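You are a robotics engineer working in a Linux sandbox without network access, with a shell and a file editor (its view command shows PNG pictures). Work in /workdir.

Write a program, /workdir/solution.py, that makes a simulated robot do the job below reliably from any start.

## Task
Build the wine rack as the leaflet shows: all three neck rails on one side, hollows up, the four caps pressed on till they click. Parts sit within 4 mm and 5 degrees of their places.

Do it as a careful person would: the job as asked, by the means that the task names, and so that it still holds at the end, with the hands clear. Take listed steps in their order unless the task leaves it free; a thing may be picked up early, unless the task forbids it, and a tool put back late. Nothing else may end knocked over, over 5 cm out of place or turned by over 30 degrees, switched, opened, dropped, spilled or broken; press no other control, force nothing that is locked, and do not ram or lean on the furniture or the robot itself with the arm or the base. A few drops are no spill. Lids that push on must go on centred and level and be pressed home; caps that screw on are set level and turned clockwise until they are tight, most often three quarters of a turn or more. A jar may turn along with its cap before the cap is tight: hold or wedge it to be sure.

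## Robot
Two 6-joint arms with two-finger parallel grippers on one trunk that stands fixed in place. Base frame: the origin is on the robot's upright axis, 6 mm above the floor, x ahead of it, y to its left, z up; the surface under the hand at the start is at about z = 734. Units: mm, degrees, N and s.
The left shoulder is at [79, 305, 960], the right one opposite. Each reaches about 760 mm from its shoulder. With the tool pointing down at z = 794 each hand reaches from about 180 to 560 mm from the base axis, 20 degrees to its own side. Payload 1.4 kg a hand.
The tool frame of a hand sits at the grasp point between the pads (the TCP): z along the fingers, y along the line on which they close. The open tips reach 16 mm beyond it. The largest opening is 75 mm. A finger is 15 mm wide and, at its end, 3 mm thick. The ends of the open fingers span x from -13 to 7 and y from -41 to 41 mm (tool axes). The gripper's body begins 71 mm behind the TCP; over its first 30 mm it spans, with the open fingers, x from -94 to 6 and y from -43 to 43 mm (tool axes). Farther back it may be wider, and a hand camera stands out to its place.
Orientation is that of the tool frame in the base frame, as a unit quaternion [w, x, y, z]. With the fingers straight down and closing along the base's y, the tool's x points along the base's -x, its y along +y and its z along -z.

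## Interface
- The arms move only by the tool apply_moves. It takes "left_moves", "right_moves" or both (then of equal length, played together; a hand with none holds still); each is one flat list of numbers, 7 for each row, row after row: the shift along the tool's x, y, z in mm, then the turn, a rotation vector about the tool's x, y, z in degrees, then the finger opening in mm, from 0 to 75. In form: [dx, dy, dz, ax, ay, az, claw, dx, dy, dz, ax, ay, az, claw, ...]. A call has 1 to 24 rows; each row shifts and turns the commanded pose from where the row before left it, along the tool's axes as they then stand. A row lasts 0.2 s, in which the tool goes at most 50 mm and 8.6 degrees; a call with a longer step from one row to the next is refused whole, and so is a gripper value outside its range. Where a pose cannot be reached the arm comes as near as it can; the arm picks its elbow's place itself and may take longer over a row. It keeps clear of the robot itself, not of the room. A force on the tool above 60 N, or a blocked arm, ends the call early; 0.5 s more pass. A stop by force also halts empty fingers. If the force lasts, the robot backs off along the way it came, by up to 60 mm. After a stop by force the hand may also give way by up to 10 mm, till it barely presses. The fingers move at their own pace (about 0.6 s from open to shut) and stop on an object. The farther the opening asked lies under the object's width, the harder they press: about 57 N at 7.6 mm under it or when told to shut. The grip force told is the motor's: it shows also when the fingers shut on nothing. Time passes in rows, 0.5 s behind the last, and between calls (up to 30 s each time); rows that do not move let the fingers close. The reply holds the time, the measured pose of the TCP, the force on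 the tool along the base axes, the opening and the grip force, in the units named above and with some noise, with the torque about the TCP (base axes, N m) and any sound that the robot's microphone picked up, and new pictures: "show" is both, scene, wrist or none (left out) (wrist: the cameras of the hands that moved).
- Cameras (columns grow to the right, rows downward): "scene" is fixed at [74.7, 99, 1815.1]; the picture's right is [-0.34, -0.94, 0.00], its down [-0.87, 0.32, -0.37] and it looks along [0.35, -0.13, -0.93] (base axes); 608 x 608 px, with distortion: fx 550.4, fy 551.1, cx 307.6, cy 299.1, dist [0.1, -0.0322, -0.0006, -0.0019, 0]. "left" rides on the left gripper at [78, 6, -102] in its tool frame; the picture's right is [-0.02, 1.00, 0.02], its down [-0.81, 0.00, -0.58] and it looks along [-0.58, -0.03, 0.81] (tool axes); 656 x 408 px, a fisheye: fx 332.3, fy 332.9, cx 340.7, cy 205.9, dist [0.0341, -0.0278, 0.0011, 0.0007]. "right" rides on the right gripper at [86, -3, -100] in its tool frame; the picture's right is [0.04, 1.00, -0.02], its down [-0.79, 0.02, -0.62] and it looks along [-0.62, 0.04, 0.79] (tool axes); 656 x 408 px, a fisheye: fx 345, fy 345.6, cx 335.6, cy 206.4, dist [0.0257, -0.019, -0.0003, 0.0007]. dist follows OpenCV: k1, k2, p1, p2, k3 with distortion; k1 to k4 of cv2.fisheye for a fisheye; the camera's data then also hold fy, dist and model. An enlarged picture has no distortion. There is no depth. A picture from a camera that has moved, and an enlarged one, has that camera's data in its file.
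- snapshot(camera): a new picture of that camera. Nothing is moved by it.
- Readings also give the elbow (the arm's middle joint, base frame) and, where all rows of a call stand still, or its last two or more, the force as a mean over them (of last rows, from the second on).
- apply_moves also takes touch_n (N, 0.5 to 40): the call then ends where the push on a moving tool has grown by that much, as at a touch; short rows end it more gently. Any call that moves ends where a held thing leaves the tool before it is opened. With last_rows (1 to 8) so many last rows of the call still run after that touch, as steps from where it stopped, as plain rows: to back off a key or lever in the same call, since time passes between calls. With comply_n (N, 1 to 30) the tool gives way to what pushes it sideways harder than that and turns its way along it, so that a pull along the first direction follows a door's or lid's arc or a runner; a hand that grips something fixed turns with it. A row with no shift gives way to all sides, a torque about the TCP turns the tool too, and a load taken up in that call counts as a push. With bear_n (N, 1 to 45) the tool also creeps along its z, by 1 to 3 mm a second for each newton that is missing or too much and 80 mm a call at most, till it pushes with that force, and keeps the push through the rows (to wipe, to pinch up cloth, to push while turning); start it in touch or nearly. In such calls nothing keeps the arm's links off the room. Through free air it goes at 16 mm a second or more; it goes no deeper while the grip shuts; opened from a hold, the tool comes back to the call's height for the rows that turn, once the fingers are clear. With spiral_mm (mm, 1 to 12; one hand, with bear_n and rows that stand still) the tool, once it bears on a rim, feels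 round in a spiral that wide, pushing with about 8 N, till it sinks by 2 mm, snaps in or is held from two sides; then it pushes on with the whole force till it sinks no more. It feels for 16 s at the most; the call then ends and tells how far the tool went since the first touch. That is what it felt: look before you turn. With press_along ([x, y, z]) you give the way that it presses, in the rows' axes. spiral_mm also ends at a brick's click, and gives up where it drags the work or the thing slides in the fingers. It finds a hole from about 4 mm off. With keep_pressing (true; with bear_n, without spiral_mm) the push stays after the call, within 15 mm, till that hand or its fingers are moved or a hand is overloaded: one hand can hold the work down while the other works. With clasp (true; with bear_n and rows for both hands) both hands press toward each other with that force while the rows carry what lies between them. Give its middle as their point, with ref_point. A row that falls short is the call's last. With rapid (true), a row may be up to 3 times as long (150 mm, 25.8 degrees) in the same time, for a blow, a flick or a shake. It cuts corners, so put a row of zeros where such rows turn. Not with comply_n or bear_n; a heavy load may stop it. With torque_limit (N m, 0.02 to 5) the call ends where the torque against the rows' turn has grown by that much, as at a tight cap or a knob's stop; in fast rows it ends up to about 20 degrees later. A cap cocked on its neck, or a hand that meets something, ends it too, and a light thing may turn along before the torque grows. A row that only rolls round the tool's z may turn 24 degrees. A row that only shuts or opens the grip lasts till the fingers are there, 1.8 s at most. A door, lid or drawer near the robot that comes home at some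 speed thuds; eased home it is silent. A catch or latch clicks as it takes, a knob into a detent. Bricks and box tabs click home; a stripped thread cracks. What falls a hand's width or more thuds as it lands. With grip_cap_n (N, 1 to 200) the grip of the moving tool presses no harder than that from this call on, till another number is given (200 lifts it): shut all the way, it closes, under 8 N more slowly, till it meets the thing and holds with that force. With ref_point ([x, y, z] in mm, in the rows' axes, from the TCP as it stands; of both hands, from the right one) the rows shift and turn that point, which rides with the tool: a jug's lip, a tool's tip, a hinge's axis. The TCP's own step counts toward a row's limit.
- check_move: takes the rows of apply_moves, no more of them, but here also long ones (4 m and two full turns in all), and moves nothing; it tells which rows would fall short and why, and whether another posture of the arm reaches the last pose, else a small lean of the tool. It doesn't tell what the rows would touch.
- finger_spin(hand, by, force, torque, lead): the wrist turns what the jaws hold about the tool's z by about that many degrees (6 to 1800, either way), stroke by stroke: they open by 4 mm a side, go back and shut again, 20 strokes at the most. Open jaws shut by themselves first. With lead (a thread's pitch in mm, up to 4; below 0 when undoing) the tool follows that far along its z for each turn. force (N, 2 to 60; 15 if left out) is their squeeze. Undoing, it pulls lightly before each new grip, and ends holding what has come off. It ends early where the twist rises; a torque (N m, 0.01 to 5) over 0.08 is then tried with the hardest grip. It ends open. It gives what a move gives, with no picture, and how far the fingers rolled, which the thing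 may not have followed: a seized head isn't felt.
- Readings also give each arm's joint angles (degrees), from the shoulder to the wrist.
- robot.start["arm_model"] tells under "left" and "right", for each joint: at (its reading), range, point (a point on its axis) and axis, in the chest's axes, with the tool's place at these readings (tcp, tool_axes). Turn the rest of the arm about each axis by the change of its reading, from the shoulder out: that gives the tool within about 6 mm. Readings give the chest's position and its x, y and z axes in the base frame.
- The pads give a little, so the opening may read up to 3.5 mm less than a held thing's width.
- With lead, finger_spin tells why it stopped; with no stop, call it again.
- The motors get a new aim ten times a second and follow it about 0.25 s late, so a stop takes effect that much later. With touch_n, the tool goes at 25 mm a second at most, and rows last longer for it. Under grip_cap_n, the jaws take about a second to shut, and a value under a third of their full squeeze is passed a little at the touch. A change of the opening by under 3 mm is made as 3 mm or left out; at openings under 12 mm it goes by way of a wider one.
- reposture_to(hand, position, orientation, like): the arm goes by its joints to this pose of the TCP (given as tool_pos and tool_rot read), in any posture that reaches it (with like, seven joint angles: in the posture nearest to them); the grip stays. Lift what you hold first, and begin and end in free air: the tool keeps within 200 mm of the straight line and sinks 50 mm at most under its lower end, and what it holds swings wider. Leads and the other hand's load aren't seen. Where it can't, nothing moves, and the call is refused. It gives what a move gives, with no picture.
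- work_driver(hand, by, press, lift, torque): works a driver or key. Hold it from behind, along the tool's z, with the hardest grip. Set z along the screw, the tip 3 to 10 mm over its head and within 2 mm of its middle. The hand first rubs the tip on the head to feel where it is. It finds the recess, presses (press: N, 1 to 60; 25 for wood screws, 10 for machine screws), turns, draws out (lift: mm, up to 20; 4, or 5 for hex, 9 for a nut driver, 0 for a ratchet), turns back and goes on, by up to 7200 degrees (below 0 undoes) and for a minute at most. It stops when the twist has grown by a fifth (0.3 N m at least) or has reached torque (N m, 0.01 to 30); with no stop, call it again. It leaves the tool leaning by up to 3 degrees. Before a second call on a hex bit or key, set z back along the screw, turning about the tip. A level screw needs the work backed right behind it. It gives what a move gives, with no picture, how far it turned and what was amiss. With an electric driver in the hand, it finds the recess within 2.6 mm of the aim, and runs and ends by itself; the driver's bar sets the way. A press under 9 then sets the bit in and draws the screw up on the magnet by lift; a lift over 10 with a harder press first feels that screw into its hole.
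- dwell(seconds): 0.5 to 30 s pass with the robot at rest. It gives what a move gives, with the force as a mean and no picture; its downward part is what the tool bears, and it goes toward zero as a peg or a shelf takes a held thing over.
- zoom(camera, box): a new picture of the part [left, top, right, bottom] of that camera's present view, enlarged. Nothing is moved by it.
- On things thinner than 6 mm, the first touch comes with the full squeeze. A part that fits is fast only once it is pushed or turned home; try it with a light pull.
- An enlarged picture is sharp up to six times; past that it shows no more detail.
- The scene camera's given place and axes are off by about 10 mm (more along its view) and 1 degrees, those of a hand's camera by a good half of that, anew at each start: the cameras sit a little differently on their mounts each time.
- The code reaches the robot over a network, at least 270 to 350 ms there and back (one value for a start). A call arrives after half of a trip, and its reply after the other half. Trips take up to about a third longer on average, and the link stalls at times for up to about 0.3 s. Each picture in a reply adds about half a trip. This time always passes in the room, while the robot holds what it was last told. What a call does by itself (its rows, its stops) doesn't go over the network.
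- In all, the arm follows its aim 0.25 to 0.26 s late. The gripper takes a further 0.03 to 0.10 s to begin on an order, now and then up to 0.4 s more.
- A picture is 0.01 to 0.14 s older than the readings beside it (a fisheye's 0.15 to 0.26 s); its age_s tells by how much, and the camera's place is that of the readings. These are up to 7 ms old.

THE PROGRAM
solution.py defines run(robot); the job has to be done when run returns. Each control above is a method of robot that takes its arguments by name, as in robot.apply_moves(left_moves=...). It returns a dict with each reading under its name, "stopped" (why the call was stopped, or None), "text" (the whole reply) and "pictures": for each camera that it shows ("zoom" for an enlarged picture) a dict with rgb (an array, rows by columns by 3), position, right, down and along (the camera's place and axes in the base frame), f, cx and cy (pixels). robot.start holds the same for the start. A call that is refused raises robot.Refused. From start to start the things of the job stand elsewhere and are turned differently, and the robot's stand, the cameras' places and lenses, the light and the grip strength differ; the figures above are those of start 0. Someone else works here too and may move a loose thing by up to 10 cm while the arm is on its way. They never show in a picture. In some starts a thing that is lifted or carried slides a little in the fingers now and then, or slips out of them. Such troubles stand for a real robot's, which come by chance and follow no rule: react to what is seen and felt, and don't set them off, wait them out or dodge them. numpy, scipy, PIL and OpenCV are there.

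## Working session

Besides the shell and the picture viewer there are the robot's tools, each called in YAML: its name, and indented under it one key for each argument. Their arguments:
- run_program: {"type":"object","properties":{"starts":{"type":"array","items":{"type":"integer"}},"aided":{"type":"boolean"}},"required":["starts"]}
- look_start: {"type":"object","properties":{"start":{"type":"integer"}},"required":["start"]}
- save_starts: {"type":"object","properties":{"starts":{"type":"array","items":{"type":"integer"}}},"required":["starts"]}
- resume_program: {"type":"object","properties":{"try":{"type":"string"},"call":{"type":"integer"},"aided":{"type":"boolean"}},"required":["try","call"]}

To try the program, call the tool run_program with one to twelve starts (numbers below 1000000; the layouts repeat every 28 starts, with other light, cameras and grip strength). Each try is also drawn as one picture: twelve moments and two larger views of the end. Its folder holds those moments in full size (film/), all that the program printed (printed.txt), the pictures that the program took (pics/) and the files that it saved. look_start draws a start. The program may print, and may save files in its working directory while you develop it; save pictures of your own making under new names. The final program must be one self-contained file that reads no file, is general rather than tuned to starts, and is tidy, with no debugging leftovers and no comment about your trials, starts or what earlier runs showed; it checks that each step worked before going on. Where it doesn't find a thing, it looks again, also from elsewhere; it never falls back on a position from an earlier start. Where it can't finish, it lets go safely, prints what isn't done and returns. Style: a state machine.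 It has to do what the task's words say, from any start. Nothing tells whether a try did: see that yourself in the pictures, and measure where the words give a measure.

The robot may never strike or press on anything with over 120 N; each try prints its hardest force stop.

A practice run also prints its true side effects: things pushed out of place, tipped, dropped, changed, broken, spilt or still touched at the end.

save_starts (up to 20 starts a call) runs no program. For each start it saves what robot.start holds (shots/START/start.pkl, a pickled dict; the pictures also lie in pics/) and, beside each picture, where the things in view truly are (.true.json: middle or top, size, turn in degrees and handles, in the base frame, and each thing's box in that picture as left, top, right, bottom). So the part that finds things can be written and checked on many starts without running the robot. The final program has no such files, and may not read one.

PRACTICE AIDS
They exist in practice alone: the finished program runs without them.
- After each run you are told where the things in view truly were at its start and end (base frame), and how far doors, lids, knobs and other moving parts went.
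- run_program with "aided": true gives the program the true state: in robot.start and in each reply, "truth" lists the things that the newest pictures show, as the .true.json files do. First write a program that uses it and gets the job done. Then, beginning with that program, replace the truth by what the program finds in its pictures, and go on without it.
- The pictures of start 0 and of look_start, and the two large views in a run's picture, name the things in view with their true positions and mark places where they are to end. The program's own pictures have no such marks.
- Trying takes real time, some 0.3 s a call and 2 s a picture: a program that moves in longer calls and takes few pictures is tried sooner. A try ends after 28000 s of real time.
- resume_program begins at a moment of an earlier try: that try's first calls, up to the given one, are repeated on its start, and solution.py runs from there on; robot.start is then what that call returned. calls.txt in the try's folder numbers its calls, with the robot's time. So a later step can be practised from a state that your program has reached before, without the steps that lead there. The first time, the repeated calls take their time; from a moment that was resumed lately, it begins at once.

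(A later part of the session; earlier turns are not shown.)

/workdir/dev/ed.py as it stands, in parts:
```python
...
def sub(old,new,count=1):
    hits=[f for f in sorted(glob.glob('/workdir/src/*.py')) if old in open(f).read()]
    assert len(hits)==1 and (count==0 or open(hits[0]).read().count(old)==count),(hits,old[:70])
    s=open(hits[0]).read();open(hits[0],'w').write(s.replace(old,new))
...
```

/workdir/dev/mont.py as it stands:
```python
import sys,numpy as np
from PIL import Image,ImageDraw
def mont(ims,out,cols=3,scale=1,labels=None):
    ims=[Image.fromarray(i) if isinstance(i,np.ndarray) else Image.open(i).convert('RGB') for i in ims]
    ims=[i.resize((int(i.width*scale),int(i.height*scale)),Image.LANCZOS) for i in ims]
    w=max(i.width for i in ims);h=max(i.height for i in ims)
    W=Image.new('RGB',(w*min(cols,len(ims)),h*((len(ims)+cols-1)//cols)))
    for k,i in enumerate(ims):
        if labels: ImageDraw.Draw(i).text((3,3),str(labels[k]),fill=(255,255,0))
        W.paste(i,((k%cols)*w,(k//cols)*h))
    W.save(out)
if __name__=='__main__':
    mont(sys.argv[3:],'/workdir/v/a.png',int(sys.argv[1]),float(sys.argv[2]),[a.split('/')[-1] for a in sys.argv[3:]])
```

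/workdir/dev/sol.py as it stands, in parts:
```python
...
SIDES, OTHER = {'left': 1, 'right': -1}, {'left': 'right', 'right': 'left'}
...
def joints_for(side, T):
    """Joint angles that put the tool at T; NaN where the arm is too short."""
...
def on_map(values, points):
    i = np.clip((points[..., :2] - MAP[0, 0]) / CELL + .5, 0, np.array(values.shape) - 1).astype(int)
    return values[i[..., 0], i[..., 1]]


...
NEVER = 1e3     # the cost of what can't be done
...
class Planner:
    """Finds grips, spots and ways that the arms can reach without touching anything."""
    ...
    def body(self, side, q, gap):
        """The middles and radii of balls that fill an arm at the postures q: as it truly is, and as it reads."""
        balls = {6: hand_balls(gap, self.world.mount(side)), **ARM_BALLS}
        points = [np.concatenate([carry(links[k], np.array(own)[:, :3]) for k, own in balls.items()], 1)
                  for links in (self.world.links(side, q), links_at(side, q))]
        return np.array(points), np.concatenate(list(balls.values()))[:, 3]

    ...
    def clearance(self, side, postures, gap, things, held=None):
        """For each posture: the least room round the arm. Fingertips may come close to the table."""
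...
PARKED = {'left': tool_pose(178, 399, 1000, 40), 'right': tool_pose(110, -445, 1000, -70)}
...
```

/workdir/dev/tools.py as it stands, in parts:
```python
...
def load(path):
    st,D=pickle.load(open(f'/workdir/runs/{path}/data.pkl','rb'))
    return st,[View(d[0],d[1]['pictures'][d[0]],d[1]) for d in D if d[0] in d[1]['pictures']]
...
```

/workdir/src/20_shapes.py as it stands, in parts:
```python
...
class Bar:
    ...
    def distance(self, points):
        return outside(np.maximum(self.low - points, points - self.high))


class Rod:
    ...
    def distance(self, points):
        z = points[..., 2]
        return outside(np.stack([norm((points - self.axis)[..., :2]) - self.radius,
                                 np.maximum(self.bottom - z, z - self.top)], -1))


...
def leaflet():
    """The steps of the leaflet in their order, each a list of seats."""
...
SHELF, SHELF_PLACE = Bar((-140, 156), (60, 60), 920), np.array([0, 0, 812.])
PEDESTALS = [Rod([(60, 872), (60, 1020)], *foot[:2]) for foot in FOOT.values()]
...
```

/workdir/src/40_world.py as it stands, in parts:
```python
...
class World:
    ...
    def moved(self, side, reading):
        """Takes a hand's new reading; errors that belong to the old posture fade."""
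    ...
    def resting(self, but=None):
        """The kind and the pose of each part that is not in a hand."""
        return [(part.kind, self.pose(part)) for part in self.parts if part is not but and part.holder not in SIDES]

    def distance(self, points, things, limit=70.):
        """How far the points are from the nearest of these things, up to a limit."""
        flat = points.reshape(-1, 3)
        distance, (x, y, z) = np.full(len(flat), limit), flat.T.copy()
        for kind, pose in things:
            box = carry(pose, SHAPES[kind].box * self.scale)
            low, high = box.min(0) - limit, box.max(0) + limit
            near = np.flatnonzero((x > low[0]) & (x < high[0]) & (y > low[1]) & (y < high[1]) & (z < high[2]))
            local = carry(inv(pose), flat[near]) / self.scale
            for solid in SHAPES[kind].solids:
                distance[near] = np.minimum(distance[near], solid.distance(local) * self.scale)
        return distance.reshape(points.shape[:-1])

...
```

```bash
cd /workdir; cat dev/t14.py dev/debug_tail.py dev/build.py dev/ed.py dev/rt.py
```

```text
from tools import *
def tiltof(g): return round(np.degrees(np.arcsin(np.clip(-g[2,0],-1,1)))),round(np.degrees(np.arcsin(g[2,1]))),round(g[0,3])
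for n in map(int,sys.argv[1:]):
  try:
    w,room=pickle.load(open(f'world{n}.pkl','rb'));pl=Planner(w,room,leaflet());t=time.time();log=[]
    for h in SIDES: w.moved(h,PARKED[h])
    def sethand(h,T): w.readings[h]=links_at(h,w.joints(h,T))[6]
    def do(e):
        k=e.part.kind;T=w.pose(e.part)@e.grip;o=opening_for(k,w.scale);lift=pl.seat_lift(e.seat) if e.spot is None else 12
        log.append(f"{'' if e.spot is None else '~'}{k[0]}{e.side[0].upper()}{e.cost:.0f}:{str(tiltof(e.grip)[0])+'*'*int(abs(e.grip[0,3])>20) if e.spot is None else tiltof(e.grip)}")
        g=squared(k,e.grip)
        a=pl.way(e.side,backed_off(T,50,k in BY_PEG),o);sethand(e.side,shift(z=40 if k=='upright' else 12)@T);w.attach(e.part,e.side,inv(g))
        goal=(pl.seat_pose(e.seat) if e.spot is None else e.spot)@e.turn
        b=pl.way(e.side,shift(z=lift)@goal@g,o-15,e.part);sethand(e.side,goal@g)
        if e.spot is None: w.attach(e.part,w.parts[0],e.seat.anchor@e.turn);e.seat.part=e.part
        else: w.lay(e.part,goal,0)
        pl.way(e.side,w.hand_frame(e.side,PARKED[e.side])[0],o);w.readings[e.side]=PARKED[e.side]
    pl.plan_slide();m=pl.slide;B=w.pose(w.parts[0]);log.append(f'{time.time()-t:.0f}s')
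    if m:
        log.append(f'move {B[:2,3].round()} {heading(B)%180:.0f} -> {m.sweep[-1][:2,3].round()} {heading(m.sweep[-1])%180:.0f}');B=m.sweep[-1]
        for p in m.blockers: do(pl.clear_away(p))
        w.lay(w.parts[0],B,0);pl.slide=None
    log.append('|')
    while not all(s.part for s in pl.seats):
        do(pl.next_errand())
        if len(log)>45: raise Trouble('loop')
    print(n,round(time.time()-t),' '.join(log),flush=True)
  except Exception as ex:
    import traceback
    pickle.dump(pl,open(f'/tmp/fail{n}.pkl','wb'))
    print(n,' '.join(log),'EXC',repr(ex),[f.lineno for f in traceback.extract_tb(ex.__traceback__)],flush=True)
# ================= DEBUG TAIL (not part of the final program)
import pickle as _pk, zlib as _zl, time as _tm, traceback as _tb, os as _os
RESUME = None
STOP = None
np.set_printoptions(suppress=True, precision=1, linewidth=200, floatmode='fixed')
_D = dict(n=0, job=None, rec=[], t0=_tm.time(), save=True)
_real_run = run
def _f(v): return '[' + ' '.join(f'{x:.1f}' for x in v) + ']'
class _Rec:
    def __init__(s, robot): s.robot, s.start, s.Refused = robot, robot.start, robot.Refused
    def __getattr__(s, name):
        def call(**kw):
            try: r = getattr(s.robot, name)(**kw)
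            finally: _D['n'] += 1
            _D['rec'].append((_D['n'], name, kw, {**r, 'pictures': {k: {a: b for a, b in p.items() if a != 'rgb'} for k, p in r.get('pictures', {}).items()}}))
            odd = [l for l in r['text'].split('\n') if not l.startswith(('clock', 'left_', 'right_', 'chest', 'left joints', 'right joints', 'picture')) and 'pics/' not in l]
            j = _D['job']; msg = ''
            for side in SIDES:
                if side + '_moves' in kw:
                    w = j.world; old = w.readings[side]; w.readings[side] = read_pose(r, side)
                    msg += f" {side[0]}{len(kw[side + '_moves']) // 7} gap{r[side + '_finger_gap']} F{_f(r.get(side + '_mean force', r[side + '_force']))}"
                    try:
                        e = j.errand
                        if e and e.side == side and e.part in w.parts:
                            if e.part.holder == side: msg += ' goal' + _f(untwist(inv(j.goal()) @ w.pose(e.part)))
                            elif e.part.holder == 'table': msg += ' grip' + _f(untwist(inv(w.pose(e.part) @ e.grip) @ w.hand(side)))
                    except Exception as ex: msg += repr(ex)
                    w.readings[side] = old
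            print(f"  {_D['n']}{msg}", *odd, r['stopped'] or '')
            return r
        return call
_observe = World.observe
def _obs(w, view, *a, **k):
    j = _D['job']; hand = lambda: w.hand_frame(view.side, view.reading)[0]
    watch = [p for p in ([j.base] + ([j.errand.part] if j.errand else [])) if p in w.parts] if j and j.planner else []
    before = [inv(hand()) @ w.pose(p) for p in watch]
    A = _observe(w, view, *a, **k)
    if watch: print('    see', *(f"{p.kind}({A[p][0]:.0f},{A[p][1]:.2f}){_f(untwist(inv(b) @ inv(hand()) @ w.pose(p)))}" for p, b in zip(watch, before)),
                    'low:', *(f'{p.kind[0]}{w.parts.index(p)}({l:.0f},{s:.2f})' for p, (l, s) in A.items() if l > 60 and s < .5), f's{w.scale:.4f}')
    return A
World.observe = _obs
def _dump(job, name):
    robot, reply = job.arms.robot, job.arms.reply
    job.arms.robot, job.arms.reply = None, {**reply, 'pictures': {}}
    room = job.planner.room
    if not _os.path.exists('room.pkl'): open('room.pkl', 'wb').write(_zl.compress(_pk.dumps(room.__dict__)))
    job.planner.room = None
    class P(_pk.Pickler):
        def persistent_id(s, o): return o.__name__ if isinstance(o, type) and globals().get(o.__name__) is o and o.__module__ == Job.__module__ else None
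    with open(f"ck{_D['n']:04d}_{name}.pkl", 'wb') as f: P(f).dump(job.__dict__)
    job.arms.robot, job.arms.reply, job.planner.room = robot, reply, room
def _load(path):
    class U(_pk.Unpickler):
        def persistent_load(s, name): return globals()[name]
    job = Job.__new__(Job); job.__dict__ = U(open(path, 'rb')).load()
    job.planner.room = Room.__new__(Room); job.planner.room.__dict__ = _pk.loads(_zl.decompress(open(_os.path.dirname(path) + '/room.pkl', 'rb').read()))
    return job
class _Stop(BaseException): pass
def _state(name):
    f = getattr(Job, name)
    def g(job, *a):
        _D['job'] = job; e = job.errand; done = sum(bool(s.part) for s in job.seats)
        info = f"{e.side} {e.part.kind} cost {e.cost:.0f} tilt {np.degrees(np.arcsin(-e.grip[2, 0])):.0f} lean {np.degrees(np.arcsin(e.grip[2, 1])):.0f} at {_f(e.grip[:3, 3])} from {_f(job.world.pose(e.part)[:3, 3])} to {'seat' if e.spot is None else 'spot'} {_f(job.goal()[:3, 3])}" if e and name == 'reach' else ''
        print(f"{name.upper()} #{_D['n']} done {done} t{_tm.time() - _D['t0']:.0f} {info}", *a, flush=True)
        if _D['save'] and job.planner and name in ('choose', 'grasp', 'insert', 'press', 'search', 'recover', 'set_down', 'inspect', 'finish'): _dump(job, name)
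        if STOP and STOP(job, name, done): raise _Stop
        try: return f(job, *a)
        except Trouble as t:
            print('TROUBLE', t, [x.name for x in _tb.extract_tb(t.__traceback__)][1:]); raise
    setattr(Job, name, g)
_names = list(Job.__dict__)
for _n in _names[_names.index('survey'):]:
    if not _n.startswith('_'): _state(_n)
def run(robot):
    robot = _Rec(robot)
    try:
        if RESUME:
            job = _D['job'] = _load(RESUME); fresh = Job(robot)
            for a, b in ((job, fresh), (job.arms, fresh.arms), (job.world, fresh.world)): a.__dict__ = {**b.__dict__, **a.__dict__}
            job.arms.robot = robot; _D['n'] = int(RESUME.split('/ck')[1][:4])
            job.run(getattr(job, RESUME.split('/ck')[1][5:-4]))
        else: _real_run(robot)
    except _Stop: print('STOPPED')
    except Exception: print('CRASH', _tb.format_exc())
    if _D['save']:
        _pk.dump(({**robot.start, 'pictures': {}}, _D['rec']), open('rec.pkl', 'wb'))
        print(f"END t{_tm.time() - _D['t0']:.0f} cpu{_tm.process_time():.0f}" + '\n' * 3000)
"""build.py            -> dev/sol.py only
build.py final      -> solution.py
build.py dbg [RESUME=path] [STOP=expr of job,name,done]"""
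import glob,sys
src='\n\n'.join(open(f).read().strip('\n')+'\n' for f in sorted(glob.glob('/workdir/src/*.py')))
tail=open('/workdir/dev/debug_tail.py').read()
open('/workdir/dev/sol.py','w').write(src)
open('/workdir/dev/soldbg.py','w').write(src+'\n\n'+tail)
for a in sys.argv[2:]:
    k,v=a.split('=',1)
    if k=='RESUME': tail=tail.replace('RESUME = None',f"RESUME = '/workdir/runs/{v}'")
    if k=='STOP': tail=tail.replace('STOP = None',f'STOP = lambda job, name, done: {v}')
    if k=='EXTRA': src+='\n\n'+open(v).read()
if len(sys.argv)>1: open('/workdir/solution.py','w').write(src if sys.argv[1]=='final' else src+'\n\n'+tail)
import glob
def sub(old,new,count=1):
    hits=[f for f in sorted(glob.glob('/workdir/src/*.py')) if old in open(f).read()]
    assert len(hits)==1 and (count==0 or open(hits[0]).read().count(old)==count),(hits,old[:70])
    s=open(hits[0]).read();open(hits[0],'w').write(s.replace(old,new))
def block(start,end,new):
    """replace from `start` up to (not including) `end`; end=None -> end of file"""
    hits=[f for f in sorted(glob.glob('/workdir/src/*.py')) if start in open(f).read()]
    assert len(hits)==1,(hits,start)
    s=open(hits[0]).read();assert s.count(start)==1,start
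    i=s.index(start);j=len(s) if end is None else s.index(end,i+len(start))
    open(hits[0],'w').write(s[:i]+new+s[j:])
# tools for runs made with the debug tail
from tools import *
import glob,soldbg,sol
from PIL import Image
np.set_printoptions(suppress=True,precision=2,linewidth=200,floatmode='maxprec')
def rec(run):
    st,R=pickle.load(open(f'/workdir/runs/{run}/rec.pkl','rb'));return {r[0]:r for r in R}
def ck(run,n):
    f=[f for f in sorted(glob.glob(f'/workdir/runs/{run}/ck*.pkl')) if int(f.split('/ck')[1][:4])<=n][-1]
    class U(pickle.Unpickler):
        def persistent_load(s,name): return getattr(sol,name)
    job=Job.__new__(Job);job.__dict__=U(open(f,'rb')).load()
    job.planner.room=Room.__new__(Room);job.planner.room.__dict__=pickle.loads(soldbg._zl.decompress(open(f'/workdir/runs/{run}/room.pkl','rb').read()))
    return job
def getview(run,R,n,off=0):
    r=R[n][3];side=list(r['pictures'])[0]
    fs=sorted(glob.glob(f'/workdir/runs/{run}/pics/*.png'),key=lambda f:int(f.split('/')[-1].split('_')[0]));ks=[k for k in R if R[k][3]['pictures']]
    f=fs[ks.index(n)-len(ks)];assert side in f
    return View(side,{**r['pictures'][side],'rgb':np.array(Image.open(f).convert('RGB'))},r)
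def show(run,ns,z=1.2,cols=2,off=0):
    R=rec(run);ims=[]
    for n in ns:
        n,c=n if isinstance(n,tuple) else (n,n)
        w=ck(run,c).world;v=getview(run,R,n,off);w.readings[v.side]=v.reading;w.prepare(v);ims.append(draw(w,v,z))
    mont(ims,'/workdir/v/a.png',cols,1,ns)
```

```bash
cd /workdir/dev; python build.py; cat > t31.py <<'EOF'
from tools import *
np.set_printoptions(suppress=True,precision=1,linewidth=200)
for n in [0,1,2,3,4,5,6,7,8,9,12,14,17,19,23,26]:
    w,room=pickle.load(open(f'world{n}.pkl','rb'));pl=Planner(w,room,leaflet())
    for h in SIDES: w.moved(h,PARKED[h])
    out=[]
    for h in SIDES:
        q=joints_for(h,PARKED[h])[None]
        (p,a),r=pl.body(h,q,40)
        ped=lambda p:(np.min([pe.distance(p) for pe in PEDESTALS],0)+NEVER*(r>40)-r).min()
        sh=lambda p:(SHELF.distance(p-SHELF_PLACE)-r).min()
        out.append(f'{h} clr {pl.clearance(h,q,40,w.resting())[0]:.0f} ped {ped(p):.0f},{ped(a):.0f} shelf {sh(p):.0f},{sh(a):.0f} wall {(on_map(room.wall,p)-r).min():.0f} tall {(on_map(room.tall,p)-r).min():.0f}')
    print(n,*out)
print(joints_for('left',PARKED['left']),joints_for('right',PARKED['right']))
EOF
python t31.py
```

```text
0 left clr 20 ped 73,65 shelf 46,46 wall 82 tall 471 right clr 20 ped 72,67 shelf 46,46 wall 821 tall 599
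1 left clr 20 ped 75,79 shelf 46,46 wall 116 tall 276 right clr 20 ped 63,61 shelf 46,46 wall 819 tall 629
2 left clr 20 ped 74,71 shelf 46,46 wall 171 tall 448 right clr 20 ped 70,68 shelf 46,46 wall 899 tall 685
3 left clr 20 ped 66,71 shelf 46,46 wall 168 tall 295 right clr 20 ped 71,69 shelf 46,46 wall 864 tall 577
4 left clr 20 ped 69,69 shelf 47,46 wall 241 tall 391 right clr 20 ped 81,76 shelf 46,46 wall 968 tall 708
5 left clr 20 ped 74,75 shelf 46,46 wall 148 tall 329 right clr 20 ped 68,67 shelf 46,46 wall 866 tall 562
6 left clr 20 ped 61,61 shelf 46,46 wall 108 tall 378 right clr 20 ped 69,72 shelf 46,46 wall 832 tall 642
7 left clr 20 ped 67,65 shelf 46,46 wall 91 tall 559 right clr 20 ped 62,65 shelf 46,46 wall 828 tall 674
8 left clr 20 ped 84,85 shelf 46,46 wall 124 tall 481 right clr 20 ped 74,73 shelf 46,46 wall 857 tall 637
9 left clr 20 ped 75,72 shelf 46,46 wall 150 tall 456 right clr 20 ped 72,70 shelf 46,46 wall 882 tall 654
12 left clr 20 ped 69,67 shelf 46,46 wall 102 tall 284 right clr 20 ped 70,71 shelf 46,46 wall 760 tall 673
14 left clr 20 ped 74,73 shelf 46,46 wall 324 tall 241 right clr 20 ped 61,64 shelf 46,46 wall 990 tall 748
17 left clr 20 ped 67,67 shelf 46,46 wall 219 tall 285 right clr 20 ped 75,72 shelf 46,46 wall 901 tall 714
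19 left clr 20 ped 69,68 shelf 46,46 wall 276 tall 248 right clr 20 ped 72,70 shelf 46,46 wall 954 tall 693
23 left clr 20 ped 74,83 shelf 46,46 wall 94 tall 346 right clr 20 ped 68,66 shelf 46,46 wall 766 tall 720
26 left clr 20 ped 74,70 shelf 46,46 wall 185 tall 247 right clr 20 ped 71,68 shelf 46,46 wall 820 tall 669
[ 40.  -16.  113.7  82.3  -0.   -0. ] [-70.8 -16.2 113.8  82.3  -0.   -0.8]
```

```bash
cd /workdir/dev; python - <<'EOF'
from ed import *
sub("limit=70.","limit=80.")
EOF
python build.py; (timeout 560 python t14.py 0 1 2 3 4 5 6 7 > /tmp/a.txt 2>&1 &); timeout 560 python t14.py 8 9 12 14 17 19 23 26 > /tmp/b.txt 2>&1; sleep 5; cat /tmp/a.txt /tmp/b.txt
```

```text
0 63 5s move [446. -85.] 172 -> [407. -40.] 150 | ~bL9:(10, 8, 5) ~sR5:(-10, 0, 58) bL4:10 nL4:5 uR1:10 uR1:10 uR2:25 uR1:10 bL2:20 nL2:15 uR1:15 uR1:10 uR2:35 uR2:20 bL5:25* nL2:25 sR2:30 sR2:20 cR5:40 cL4:35 cR2:25 cR2:25
1 74 18s move [612. -10.] 11 -> [364.  26.] 149 ~cR1:(10, 0, -2) ~cR1:(10, 0, -2) | ~bL19:(0, -16, 89) nL3:0 bL4:0 uR2:30 uR1:20 uR1:10 uR1:10 nL2:10 bL1:10 uR2:30 uR2:40 uR1:15 uR1:15 nL1:25 bL2:25 sR3:30 sR2:25 cR4:40 cR2:25 cR2:35 cR2:20
2 53 4s move [445.  78.] 176 -> [357.  62.] 171 | ~bL16:(25, -8, -99) ~cR5:(0, -4, -1) ~cL10:(50, 0, -8) nL3:0 bL2:0 uR1:15 uR1:10 uL2:35 uR1:15 nL1:10 bL1:5 uR3:35 uL3:45 uR1:15 uR1:25 nL3:25 bL2:20 sR7:40* sR2:25 cL4:35 cR3:35 cR2:20 cR2:35
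3 55 5s move [405.  87.] 84 -> [365.  56.] 117 | ~nL16:(10, 16, -86) ~cR10:(44, -12, -8) nL3:0 bL3:0 uR1:15 uR1:10 uR2:35 uR1:10 nL1:10 bL1:5 uR2:30 uR1:20 uR3:45 uR1:10 nL2:25 bL2:20 sR3:35 sR1:20 cL2:20 cR2:25 cR6:35 cR2:15
4 86 3s move [403. 187.] 177 -> [372. 185.] 18 | ~bL11:(44, -8, -5) ~sR5:(0, 0, -2) ~cL4:(30, 0, -6) ~cL6:(40, 0, -7) nL3:0 bL3:0 uR1:10 uR3:45 uR2:30 uL2:30 nL1:5 bL2:10 uR1:20 uR2:40 uL2:40 uL2:35 nL3:20 bL1:15 sL3:40 sL1:20 cL4:25 cL3:35 cL2:25 cR2:30
5 85 9s move [408.  87.] 82 -> [331.  74.] 103 ~cR1:(10, 0, -1) | ~nL9:(25, -8, -5) ~sL13:(20, -8, 5) ~cR15:(42, -20, -8) nL2:0 bL2:0 uR2:40 uR1:20 uR1:20 uR1:15 nL1:20 bL1:5 uR3:35 uR2:30 uR1:20 uL2:45 nL7:35 bL3:25 sL3:25 sR3:30 cR4:40 cR2:25 cL3:40 cR2:35
6 51 5s move [475.   1.] 170 -> [401.   2.] 141 | ~nL11:(10, 16, 5) ~cR19:(44, -24, -9) bL3:0 nL3:5 uR2:25 uR2:25 uR1:15 uR1:15 bL2:15 nL2:10 uR2:35 uR5:45 uR2:25 uR2:25 bL3:25 nL3:25 sR2:30 sR2:25 cR2:40 cR2:25 cR2:35 cR2:20
7 68 10s move [516.  -7.] 83 -> [434.  -7.] 106 ~bL2:(5, 0, 4) ~cR2:(15, 0, -3) | ~nL16:(0, -8, -4) ~bL30:(0, 32, -92) nL4:20 ~bL13:(10, 16, 5) bL3:5 uR1:15 uR1:20 uR2:40 uR1:15 ~nL11:(5, 0, -4) nL5:25* bL2:10 uR1:25 uR2:35 uR3:50 uR1:15 nL7:40* bL4:25* sR5:35* sR2:25 cR2:30 cL13:-30 cR2:40 cR2:20
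8 140 4s move [472.  31.] 72 -> [422.  57.] 51 | ~nR14:(44, -8, -104) ~nL40:(-5, 24, -95) ~cR10:(40, 0, -7) ~cR10:(45, 0, -8) nL11:-15* bL3:0 uR2:45 uR1:15 uR1:15 uL3:45 bL2:15 nR7:35* ~bL25:(-10, 8, 4) ~bR7:(40, 0, 5) uL3:55 uR3:55 uR1:20 uR1:20 nR4:35* bR4:30* sL2:30 sL4:35* cR6:25 cR4:30 cL3:40 cL2:25
9 59 4s move [433.  86.] 158 -> [374.  44.] 119 ~sR1:(10, 0, -3) | ~bL11:(19, -16, -5) ~cL2:(35, 0, -6) nL3:0 bL2:5 uR1:20 uR2:35 uR1:15 uR1:15 nL3:15 bL1:5 uR2:35 uR3:45 uR1:20 uR1:25 nL3:30 bL2:25 sR2:40 sR3:25 cL2:25 cR2:30 cR2:40 cR2:20
12 55 4s move [431.  69.] 173 -> [366.  78.] 125 | ~nL8:(10, -8, -5) ~cR7:(45, 0, -8) ~cL7:(45, 4, -4) nL3:5 bL3:0 uR2:35 uR2:25 uR1:15 uR1:15 nL2:5 bL2:5 uR3:45 uR2:35 uR1:15 uR1:20 nL2:20 bL2:15 sR4:35 sR2:25 cL2:20 cR2:25 cR2:40 cR2:20
14 80 4s move [389. 313.] 87 -> [331. 201.] 108 | ~cL1:(15, 0, -4) ~cL1:(30, 0, -6) ~cL1:(10, 0, -4) ~cL17:(-28, 20, 5) nL3:0 bL3:-15 uR1:20 uR2:35 uL1:15 uL1:20 nL1:5 bL1:5 uL2:25 uR1:20 uR3:40 uL2:30 nL6:40 bL2:20 sR3:40 sL1:20 cL2:25 cR2:25 cL2:25 cL2:20
17 93 5s move [399. 217.] 87 -> [399. 193.] 114 | ~nL8:(5, -8, -4) ~cL2:(15, 0, -4) ~cL7:(0, 0, 2) nL8:5* bL3:0 uL1:20 uL2:30 uR1:15 uL1:20 nL1:10 bL1:5 uL3:35 uL2:35 uR2:25 uL2:25 nL5:30 bL2:20 sL3:40 sL1:20 cL2:35 cL2:20 cR2:30 cL2:25
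19 107 3s | ~nL30:(-14, -16, -94) ~sR1:(5, 0, -3) ~cL1:(20, 0, -5) ~cL2:(40, 0, -7) nL3:0 bL2:0 uL2:30 uR1:15 uL1:20 uL1:15 nL7:35* bL1:5 uL1:20 uR3:45 uL2:30 uR1:25 nL8:-25* bL5:25* sL2:25 sL3:10 cR3:35 cL2:35 cL2:30 cL2:20
```

```bash
cd /workdir/dev; (timeout 400 python t14.py 23 > /tmp/a.txt 2>&1 &); timeout 400 python t14.py 26 > /tmp/b.txt 2>&1; sleep 45; cat /tmp/a.txt /tmp/b.txt; python build.py dbg; df -h /workdir | tail -1; du -sh /workdir/runs
```

```text
23 66 9s move [547.  58.] 90 -> [368.  44.] 100 ~nL4:(0, 0, 4) ~cR1:(10, 0, -3) | ~sL15:(25, 0, 73) ~cL3:(10, 0, -1) nL2:5 bL2:0 uR2:40 uR1:30 uR2:30 uR1:25 nL5:20 bL2:10 uR3:50 uR2:40 uR2:40 uR1:25 nL11:40* bL3:25 sL4:40 sR4:25 cR3:40 cR2:25 cL3:30 cR2:35
26 69 4s move [423. 150.] 109 -> [363. 150.] 122 | ~nL28:(17, 32, -107) ~cL18:(42, -20, -8) nL2:0 bL2:0 uR1:25 uR1:15 uL2:35 uR2:35 nL2:20 bL1:5 uR3:35 uR1:20 uL2:35 uR3:45 nL5:25* bL2:20 sL2:25 sR3:35 cR3:40 cL3:40 cL3:40 cR2:25
/dev/vda        252G  3.4G   78G   5% /
1.4G	/workdir/runs
```

run_program:
  starts: [4,9,12]

```text
start 4: the program ran to its end; ended at 296 s after 101 calls; force stops 0; side effects: none; picture: runs/017_start4/film.png
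truly, at the start (base frame, mm): wine rack base middle [421.0, 178.0, 773.0], turned -4.0 degrees; neck rail middle [314.0, 458.0, 751.0], turned -101.0 degrees; bottle rail middle [510.0, 455.0, 751.0], turned -102.0 degrees; rack upright middle [473.0, -35.0, 807.0], turned -32.0 degrees; rack upright middle [480.0, -77.0, 807.0], turned 158.0 degrees; rack upright middle [448.0, -135.0, 807.0], turned -48.0 degrees; rack upright middle [439.0, -214.0, 807.0], turned 141.0 degrees; neck rail middle [392.0, 481.0, 751.0], turned -103.0 degrees; bottle rail middle [577.0, 446.0, 751.0], turned -90.0 degrees; rack upright middle [546.0, -61.0, 807.0], turned -101.0 degrees; rack upright middle [541.0, -98.0, 807.0], turned -37.0 degrees; rack upright middle [511.0, -187.0, 807.0], turned 108.0 degrees; rack upright middle [508.0, -243.0, 807.0], turned 8.0 degrees; neck rail middle [461.0, 441.0, 751.0], turned -100.0 degrees; bottle rail middle [656.0, 555.0, 751.0], turned 81.0 degrees; side tie middle [357.0, 25.0, 740.0], turned -177.0 degrees
truly, at the end (base frame, mm): wine rack base middle [390.0, 175.0, 773.0], turned 16.0 degrees; neck rail middle [314.0, 458.0, 751.0], turned -101.0 degrees; bottle rail middle [510.0, 455.0, 751.0], turned -102.0 degrees; rack upright middle [473.0, -35.0, 807.0], turned -32.0 degrees; rack upright middle [480.0, -77.0, 807.0], turned 158.0 degrees; rack upright middle [448.0, -135.0, 807.0], turned -48.0 degrees; rack upright middle [439.0, -214.0, 807.0], turned 141.0 degrees; neck rail middle [392.0, 481.0, 751.0], turned -103.0 degrees; bottle rail middle [577.0, 446.0, 751.0], turned -90.0 degrees; rack upright middle [546.0, -61.0, 807.0], turned -101.0 degrees; rack upright middle [541.0, -98.0, 807.0], turned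 -37.0 degrees; rack upright middle [511.0, -187.0, 807.0], turned 108.0 degrees; rack upright middle [508.0, -243.0, 807.0], turned 8.0 degrees; neck rail middle [461.0, 441.0, 751.0], turned -100.0 degrees; bottle rail middle [693.0, 576.0, 745.0], turned 84.0 degrees; side tie middle [357.0, 25.0, 740.0], turned -177.0 degrees

start 9: the program ran to its end; ended at 1851 s after 762 calls; force stops 0; side effects: the hand isn't clear of rack tie; picture: runs/017_start9/film.png
truly, at the start (base frame, mm): wine rack base middle [427.0, 83.0, 779.0], turned -23.0 degrees; neck rail middle [373.0, 376.0, 757.0], turned -93.0 degrees; bottle rail middle [519.0, 365.0, 757.0], turned -105.0 degrees; rack upright middle [440.0, -146.0, 813.0], turned 118.0 degrees; rack upright middle [410.0, -204.0, 813.0], turned 142.0 degrees; rack upright middle [407.0, -303.0, 813.0], turned -157.0 degrees; rack upright middle [409.0, -340.0, 813.0], turned -117.0 degrees; neck rail middle [424.0, 376.0, 757.0], turned -97.0 degrees; bottle rail middle [586.0, 345.0, 757.0], turned -105.0 degrees; rack upright middle [480.0, -179.0, 813.0], turned 111.0 degrees; rack upright middle [485.0, -224.0, 813.0], turned -157.0 degrees; rack upright middle [468.0, -273.0, 813.0], turned 114.0 degrees; rack upright middle [453.0, -348.0, 813.0], turned -65.0 degrees; neck rail middle [469.0, 376.0, 757.0], turned -99.0 degrees; bottle rail middle [655.0, 314.0, 757.0], turned -98.0 degrees; side tie middle [562.0, -328.0, 746.0], turned -95.0 degrees
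truly, at the end (base frame, mm): wine rack base middle [485.0, -25.0, 877.0], turned 79.0 degrees; neck rail middle [566.0, -37.0, 877.0], turned -101.0 degrees; bottle rail middle [386.0, -115.0, 876.0], turned 132.0 degrees; rack upright middle [551.0, -120.0, 993.0], turned 168.0 degrees; rack upright middle [389.0, -90.0, 991.0], turned 169.0 degrees; rack upright middle [536.0, -239.0, 771.0], turned 174.0 degrees; rack upright middle [369.0, -195.0, 994.0], turned -11.0 degrees; neck rail middle [529.0, -258.0, 887.0], turned 98.0 degrees; bottle rail middle [367.0, -230.0, 882.0], turned 114.0 degrees; rack upright middle [553.0, -125.0, 764.0], turned 2.0 degrees; rack upright middle [532.0, -225.0, 999.0], turned 175.0 degrees; rack upright middle [391.0, -93.0, 762.0], turned 173.0 degrees; rack upright middle [373.0, -213.0, 766.0], turned -27.0 degrees; neck rail middle [548.0, -148.0, 879.0], turned 103.0 degrees; bottle rail middle [405.0, -8.0, 877.0], turned -101.0 degrees; side tie middle [446.0, -280.0, 773.0], turned 171.0 degrees

start 12: the program ran to its end; ended at 988 s after 364 calls; force stops 0; side effects: the hand isn't clear of rack post; picture: runs/017_start12/film.png
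truly, at the start (base frame, mm): wine rack base middle [431.0, 64.0, 770.0], turned -8.0 degrees; neck rail middle [538.0, 400.0, 750.0], turned 99.0 degrees; bottle rail middle [257.0, 346.0, 750.0], turned 84.0 degrees; rack upright middle [467.0, -130.0, 803.0], turned -130.0 degrees; rack upright middle [481.0, -168.0, 803.0], turned -31.0 degrees; rack upright middle [509.0, -224.0, 803.0], turned 141.0 degrees; rack upright middle [512.0, -282.0, 803.0], turned -177.0 degrees; neck rail middle [337.0, 364.0, 750.0], turned -82.0 degrees; bottle rail middle [434.0, 406.0, 750.0], turned 100.0 degrees; rack upright middle [510.0, -123.0, 803.0], turned -69.0 degrees; rack upright middle [542.0, -168.0, 803.0], turned 158.0 degrees; rack upright middle [550.0, -241.0, 803.0], turned -91.0 degrees; rack upright middle [557.0, -287.0, 803.0], turned -172.0 degrees; neck rail middle [489.0, 385.0, 750.0], turned 105.0 degrees; bottle rail middle [389.0, 370.0, 750.0], turned 106.0 degrees; side tie middle [361.0, -236.0, 739.0], turned -84.0 degrees
truly, at the end (base frame, mm): wine rack base middle [377.0, 63.0, 770.0], turned -54.0 degrees; neck rail middle [439.0, 109.0, 767.0], turned -54.0 degrees; bottle rail middle [315.0, 17.0, 767.0], turned -54.0 degrees; rack upright middle [375.0, 196.0, 845.0], turned -101.0 degrees; rack upright middle [379.0, -70.0, 845.0], turned -38.0 degrees; rack upright middle [509.0, -224.0, 803.0], turned 141.0 degrees; rack upright middle [251.0, 104.0, 845.0], turned -106.0 degrees; neck rail middle [337.0, 364.0, 750.0], turned -82.0 degrees; bottle rail middle [434.0, 406.0, 750.0], turned 100.0 degrees; rack upright middle [510.0, -123.0, 803.0], turned -69.0 degrees; rack upright middle [504.0, 22.0, 845.0], turned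 167.0 degrees; rack upright middle [550.0, -241.0, 803.0], turned -91.0 degrees; rack upright middle [557.0, -287.0, 803.0], turned -172.0 degrees; neck rail middle [489.0, 385.0, 750.0], turned 105.0 degrees; bottle rail middle [389.0, 370.0, 750.0], turned 106.0 degrees; side tie middle [361.0, -236.0, 739.0], turned -84.0 degrees
```

```bash
cd /workdir/runs; for r in 017_start4 017_start9 017_start12; do echo == $r; grep -E "TROUBLE|CRASH|SEARCH|END" $r/printed.txt | cut -c1-220; done; echo; grep -v '^$' 017_start4/printed.txt | tail -60 | cut -c1-230
```

```text
== 017_start4
TROUBLE the fingers missed the bottle rail ['grasp']
SEARCH #86 done 0 t223 
TROUBLE a part is not to be seen ['search']
END t281 cpu71
== 017_start9
SEARCH #593 done 14 t1584 
TROUBLE stopped in row 8 (right hand): the arm was blocked; the commanded pose is now the measured one ['press', 'bear_down', 'send']
TROUBLE stopped in row 6 (right hand): the arm was blocked; the commanded pose is now the measured one ['press', 'bear_down', 'send']
TROUBLE stopped in row 5 (right hand): the arm was blocked; the commanded pose is now the measured one ['press', 'bear_down', 'send']
TROUBLE the cap or the rack does not show where it should ['carry']
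TROUBLE the cap or the rack does not show where it should ['carry']
TROUBLE the cap or the rack does not show where it should ['carry']
TROUBLE a pose was out of reach ['carry', 'travel', 'follow', 'send']
TROUBLE stopped in row 17 (right hand): the held thing left the tool; the commanded pose is now the measured one ['carry', 'travel', 'follow', 'send']
SEARCH #762 done 16 t3000 
TROUBLE the rack is astray ['search']
END t3000 cpu205
== 017_start12
TROUBLE no part can be brought to its place ['choose']
TROUBLE no part can be brought to its place ['choose']
TROUBLE no part can be brought to its place ['choose']
TROUBLE no part can be brought to its place ['choose']
TROUBLE no part can be brought to its place ['choose']
TROUBLE no part can be brought to its place ['choose']
TROUBLE no part can be brought to its place ['choose']
TROUBLE no part can be brought to its place ['choose']
TROUBLE no part can be brought to its place ['choose']
TROUBLE no part can be brought to its place ['choose']
TROUBLE no part can be brought to its place ['choose']
TROUBLE no part can be brought to its place ['choose']
END t882 cpu182

  63 r20 gap28.6 F[4.3 0.8 1.3] 
  64 r19 gap28.6 F[2.6 -0.7 1.2] 
  65 r19 gap28.6 F[-0.3 -0.3 0.8] 
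CHOOSE #65 done 0 t183 
REACH #65 done 0 t186 left bottle rail cost 16 tilt 29 lean -16 at [-5.1 0.5 21.8] from [629.2 566.3 736.0] to spot [543.5 238.2 736.0]
  66 l4 gap38.8 F[0.6 -0.4 -1.0] grip[193.3 110.2 -241.5 25.2 27.0 98.6] 
  67 l18 gap38.8 F[-7.4 0.3 -0.1] grip[139.2 24.0 -167.4 7.5 18.0 34.6] 
  68 l18 gap38.8 F[1.7 0.5 -0.5] grip[0.1 1.9 -47.5 0.0 0.0 0.3] 
  69 l2 gap38.8 F[4.2 1.3 -0.8] grip[0.2 2.0 -47.6 0.0 0.0 0.3] 
    see base(0,0.80)[4.4 -3.6 0.5 0.1 -0.1 -0.5] bottle rail(553,0.84)[-2.0 -9.6 1.9 -0.1 -0.2 -0.6] low: s1.0116
GRASP #69 done 0 t195 
  70 l4 gap38.8 F[-6.9 -2.4 0.4] grip[-2.2 -1.9 -51.8 0.0 -0.1 -0.3] 
  71 l5 gap38.8 F[-5.5 -2.7 0.5] grip[0.4 0.8 -29.2 -0.0 -0.1 0.2] 
  72 l5 gap38.9 F[-5.6 -3.0 8.8] grip[-10.5 -16.2 -11.4 3.2 -1.7 -1.8] 
  73 l5 gap39.1 F[-3.0 -2.4 12.1] grip[-8.9 -15.3 -9.8 2.8 -1.4 -1.7] 
  74 l4 gap39.3 F[0.3 -1.4 17.8] grip[-7.9 -12.2 -8.0 2.7 -1.3 -1.7] 
  75 l4 gap39.3 F[-1.9 -2.7 20.9] grip[-5.6 -10.3 -5.8 2.2 -1.3 -1.3] 
  76 l4 gap39.4 F[0.4 -1.5 20.3] grip[-5.2 -10.3 -5.9 2.0 -1.2 -1.2] 
  77 l4 gap32.3 F[-1.7 -2.2 21.4] grip[-6.1 -10.9 -6.1 2.1 -1.4 -1.3] 
  78 l4 gap32.5 F[-1.4 -3.3 23.3] grip[-4.0 -7.6 -2.5 1.8 -0.7 -1.3] 
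  79 l4 gap32.6 F[3.5 -2.4 23.3] grip[-3.0 -6.7 -1.2 1.6 -0.4 -1.3] 
  80 l4 gap32.6 F[4.5 -1.1 24.7] grip[-3.5 -3.4 -1.3 0.8 -0.7 -0.6] 
  81 l3 gap32.6 F[4.3 -0.9 26.9] grip[-3.0 -3.9 -0.9 0.7 -0.6 -0.3] 
  82 l3 gap32.6 F[0.6 -2.7 28.0] grip[-3.2 -2.4 -0.6 0.7 -0.4 -0.3] 
  83 l4 gap0.0 F[-1.1 -2.0 24.9] grip[6.5 32.1 1.5 -6.6 1.1 4.0] 
TROUBLE the fingers missed the bottle rail ['grasp']
Trouble: the fingers missed the bottle rail.
RECOVER #83 done 0 t219 
  84 l19 gap0.0 F[3.0 -0.2 9.2] grip[1.0 23.6 -2.5 -5.0 0.5 3.6] 
  85 r3 gap28.6 F[-1.4 1.8 -2.2] 
  86 l4 gap37.6 F[0.1 -2.9 7.0] grip[1.0 6.7 -1.8 -1.5 0.3 1.8] 
CHOOSE #86 done 0 t223 
SEARCH #86 done 0 t223 
  87 l20 gap38.1 F[11.6 2.7 0.4] 
  88 l19 gap38.1 F[5.8 0.5 1.4] 
  89 l4 gap75.0 F[-1.0 0.0 -1.2] 
  90 l2 gap75.0 F[-1.5 -0.1 -1.1] 
    see base(479,0.95)[-0.1 -0.3 -0.1 -0.0 0.0 -0.1] low: s1.0116
  91 l17 gap75.0 F[0.0 0.2 -0.3] 
  92 l2 gap75.0 F[-0.7 -0.1 -1.0] 
    see base(174,0.93)[-0.1 1.1 -0.1 0.0 0.0 0.1] low: s1.0116
  93 l15 gap75.0 F[0.0 -0.8 0.1] 
  94 l2 gap75.0 F[-0.1 -0.8 -0.3] 
    see base(385,0.78)[0.6 0.6 0.2 -0.1 -0.0 0.2] low: s1.0116
  95 l13 gap75.0 F[-2.1 0.1 -1.3] 
  96 l2 gap75.0 F[-2.3 -0.1 -1.6] 
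    see base(623,0.99)[-1.1 -0.3 -0.4 0.0 0.1 -0.2] low: s1.0118
  97 l15 gap75.0 F[-0.9 -0.1 -0.6] 
  98 l2 gap75.0 F[-1.7 -0.1 -1.1] 
    see base(683,0.98)[-0.3 0.3 -0.3 0.1 -0.0 -0.1] low: s1.0118
  99 l15 gap75.0 F[-6.1 2.6 -3.7] 
  100 l14 gap75.0 F[-3.4 1.8 -1.7] 
  101 l2 gap75.0 F[-2.5 1.5 -1.5] 
    see base(253,0.97)[-1.3 0.6 -0.9 0.2 0.1 -0.1] low: s1.0119
TROUBLE a part is not to be seen ['search']
Trouble: a part is not to be seen.
GIVE_UP #101 done 0 t281 
REPORT #101 done 0 t281 
Not fitted: 3 x neck rail, 3 x bottle rail, 8 x upright, 2 x side tie, 4 x cap
END t281 cpu71
```

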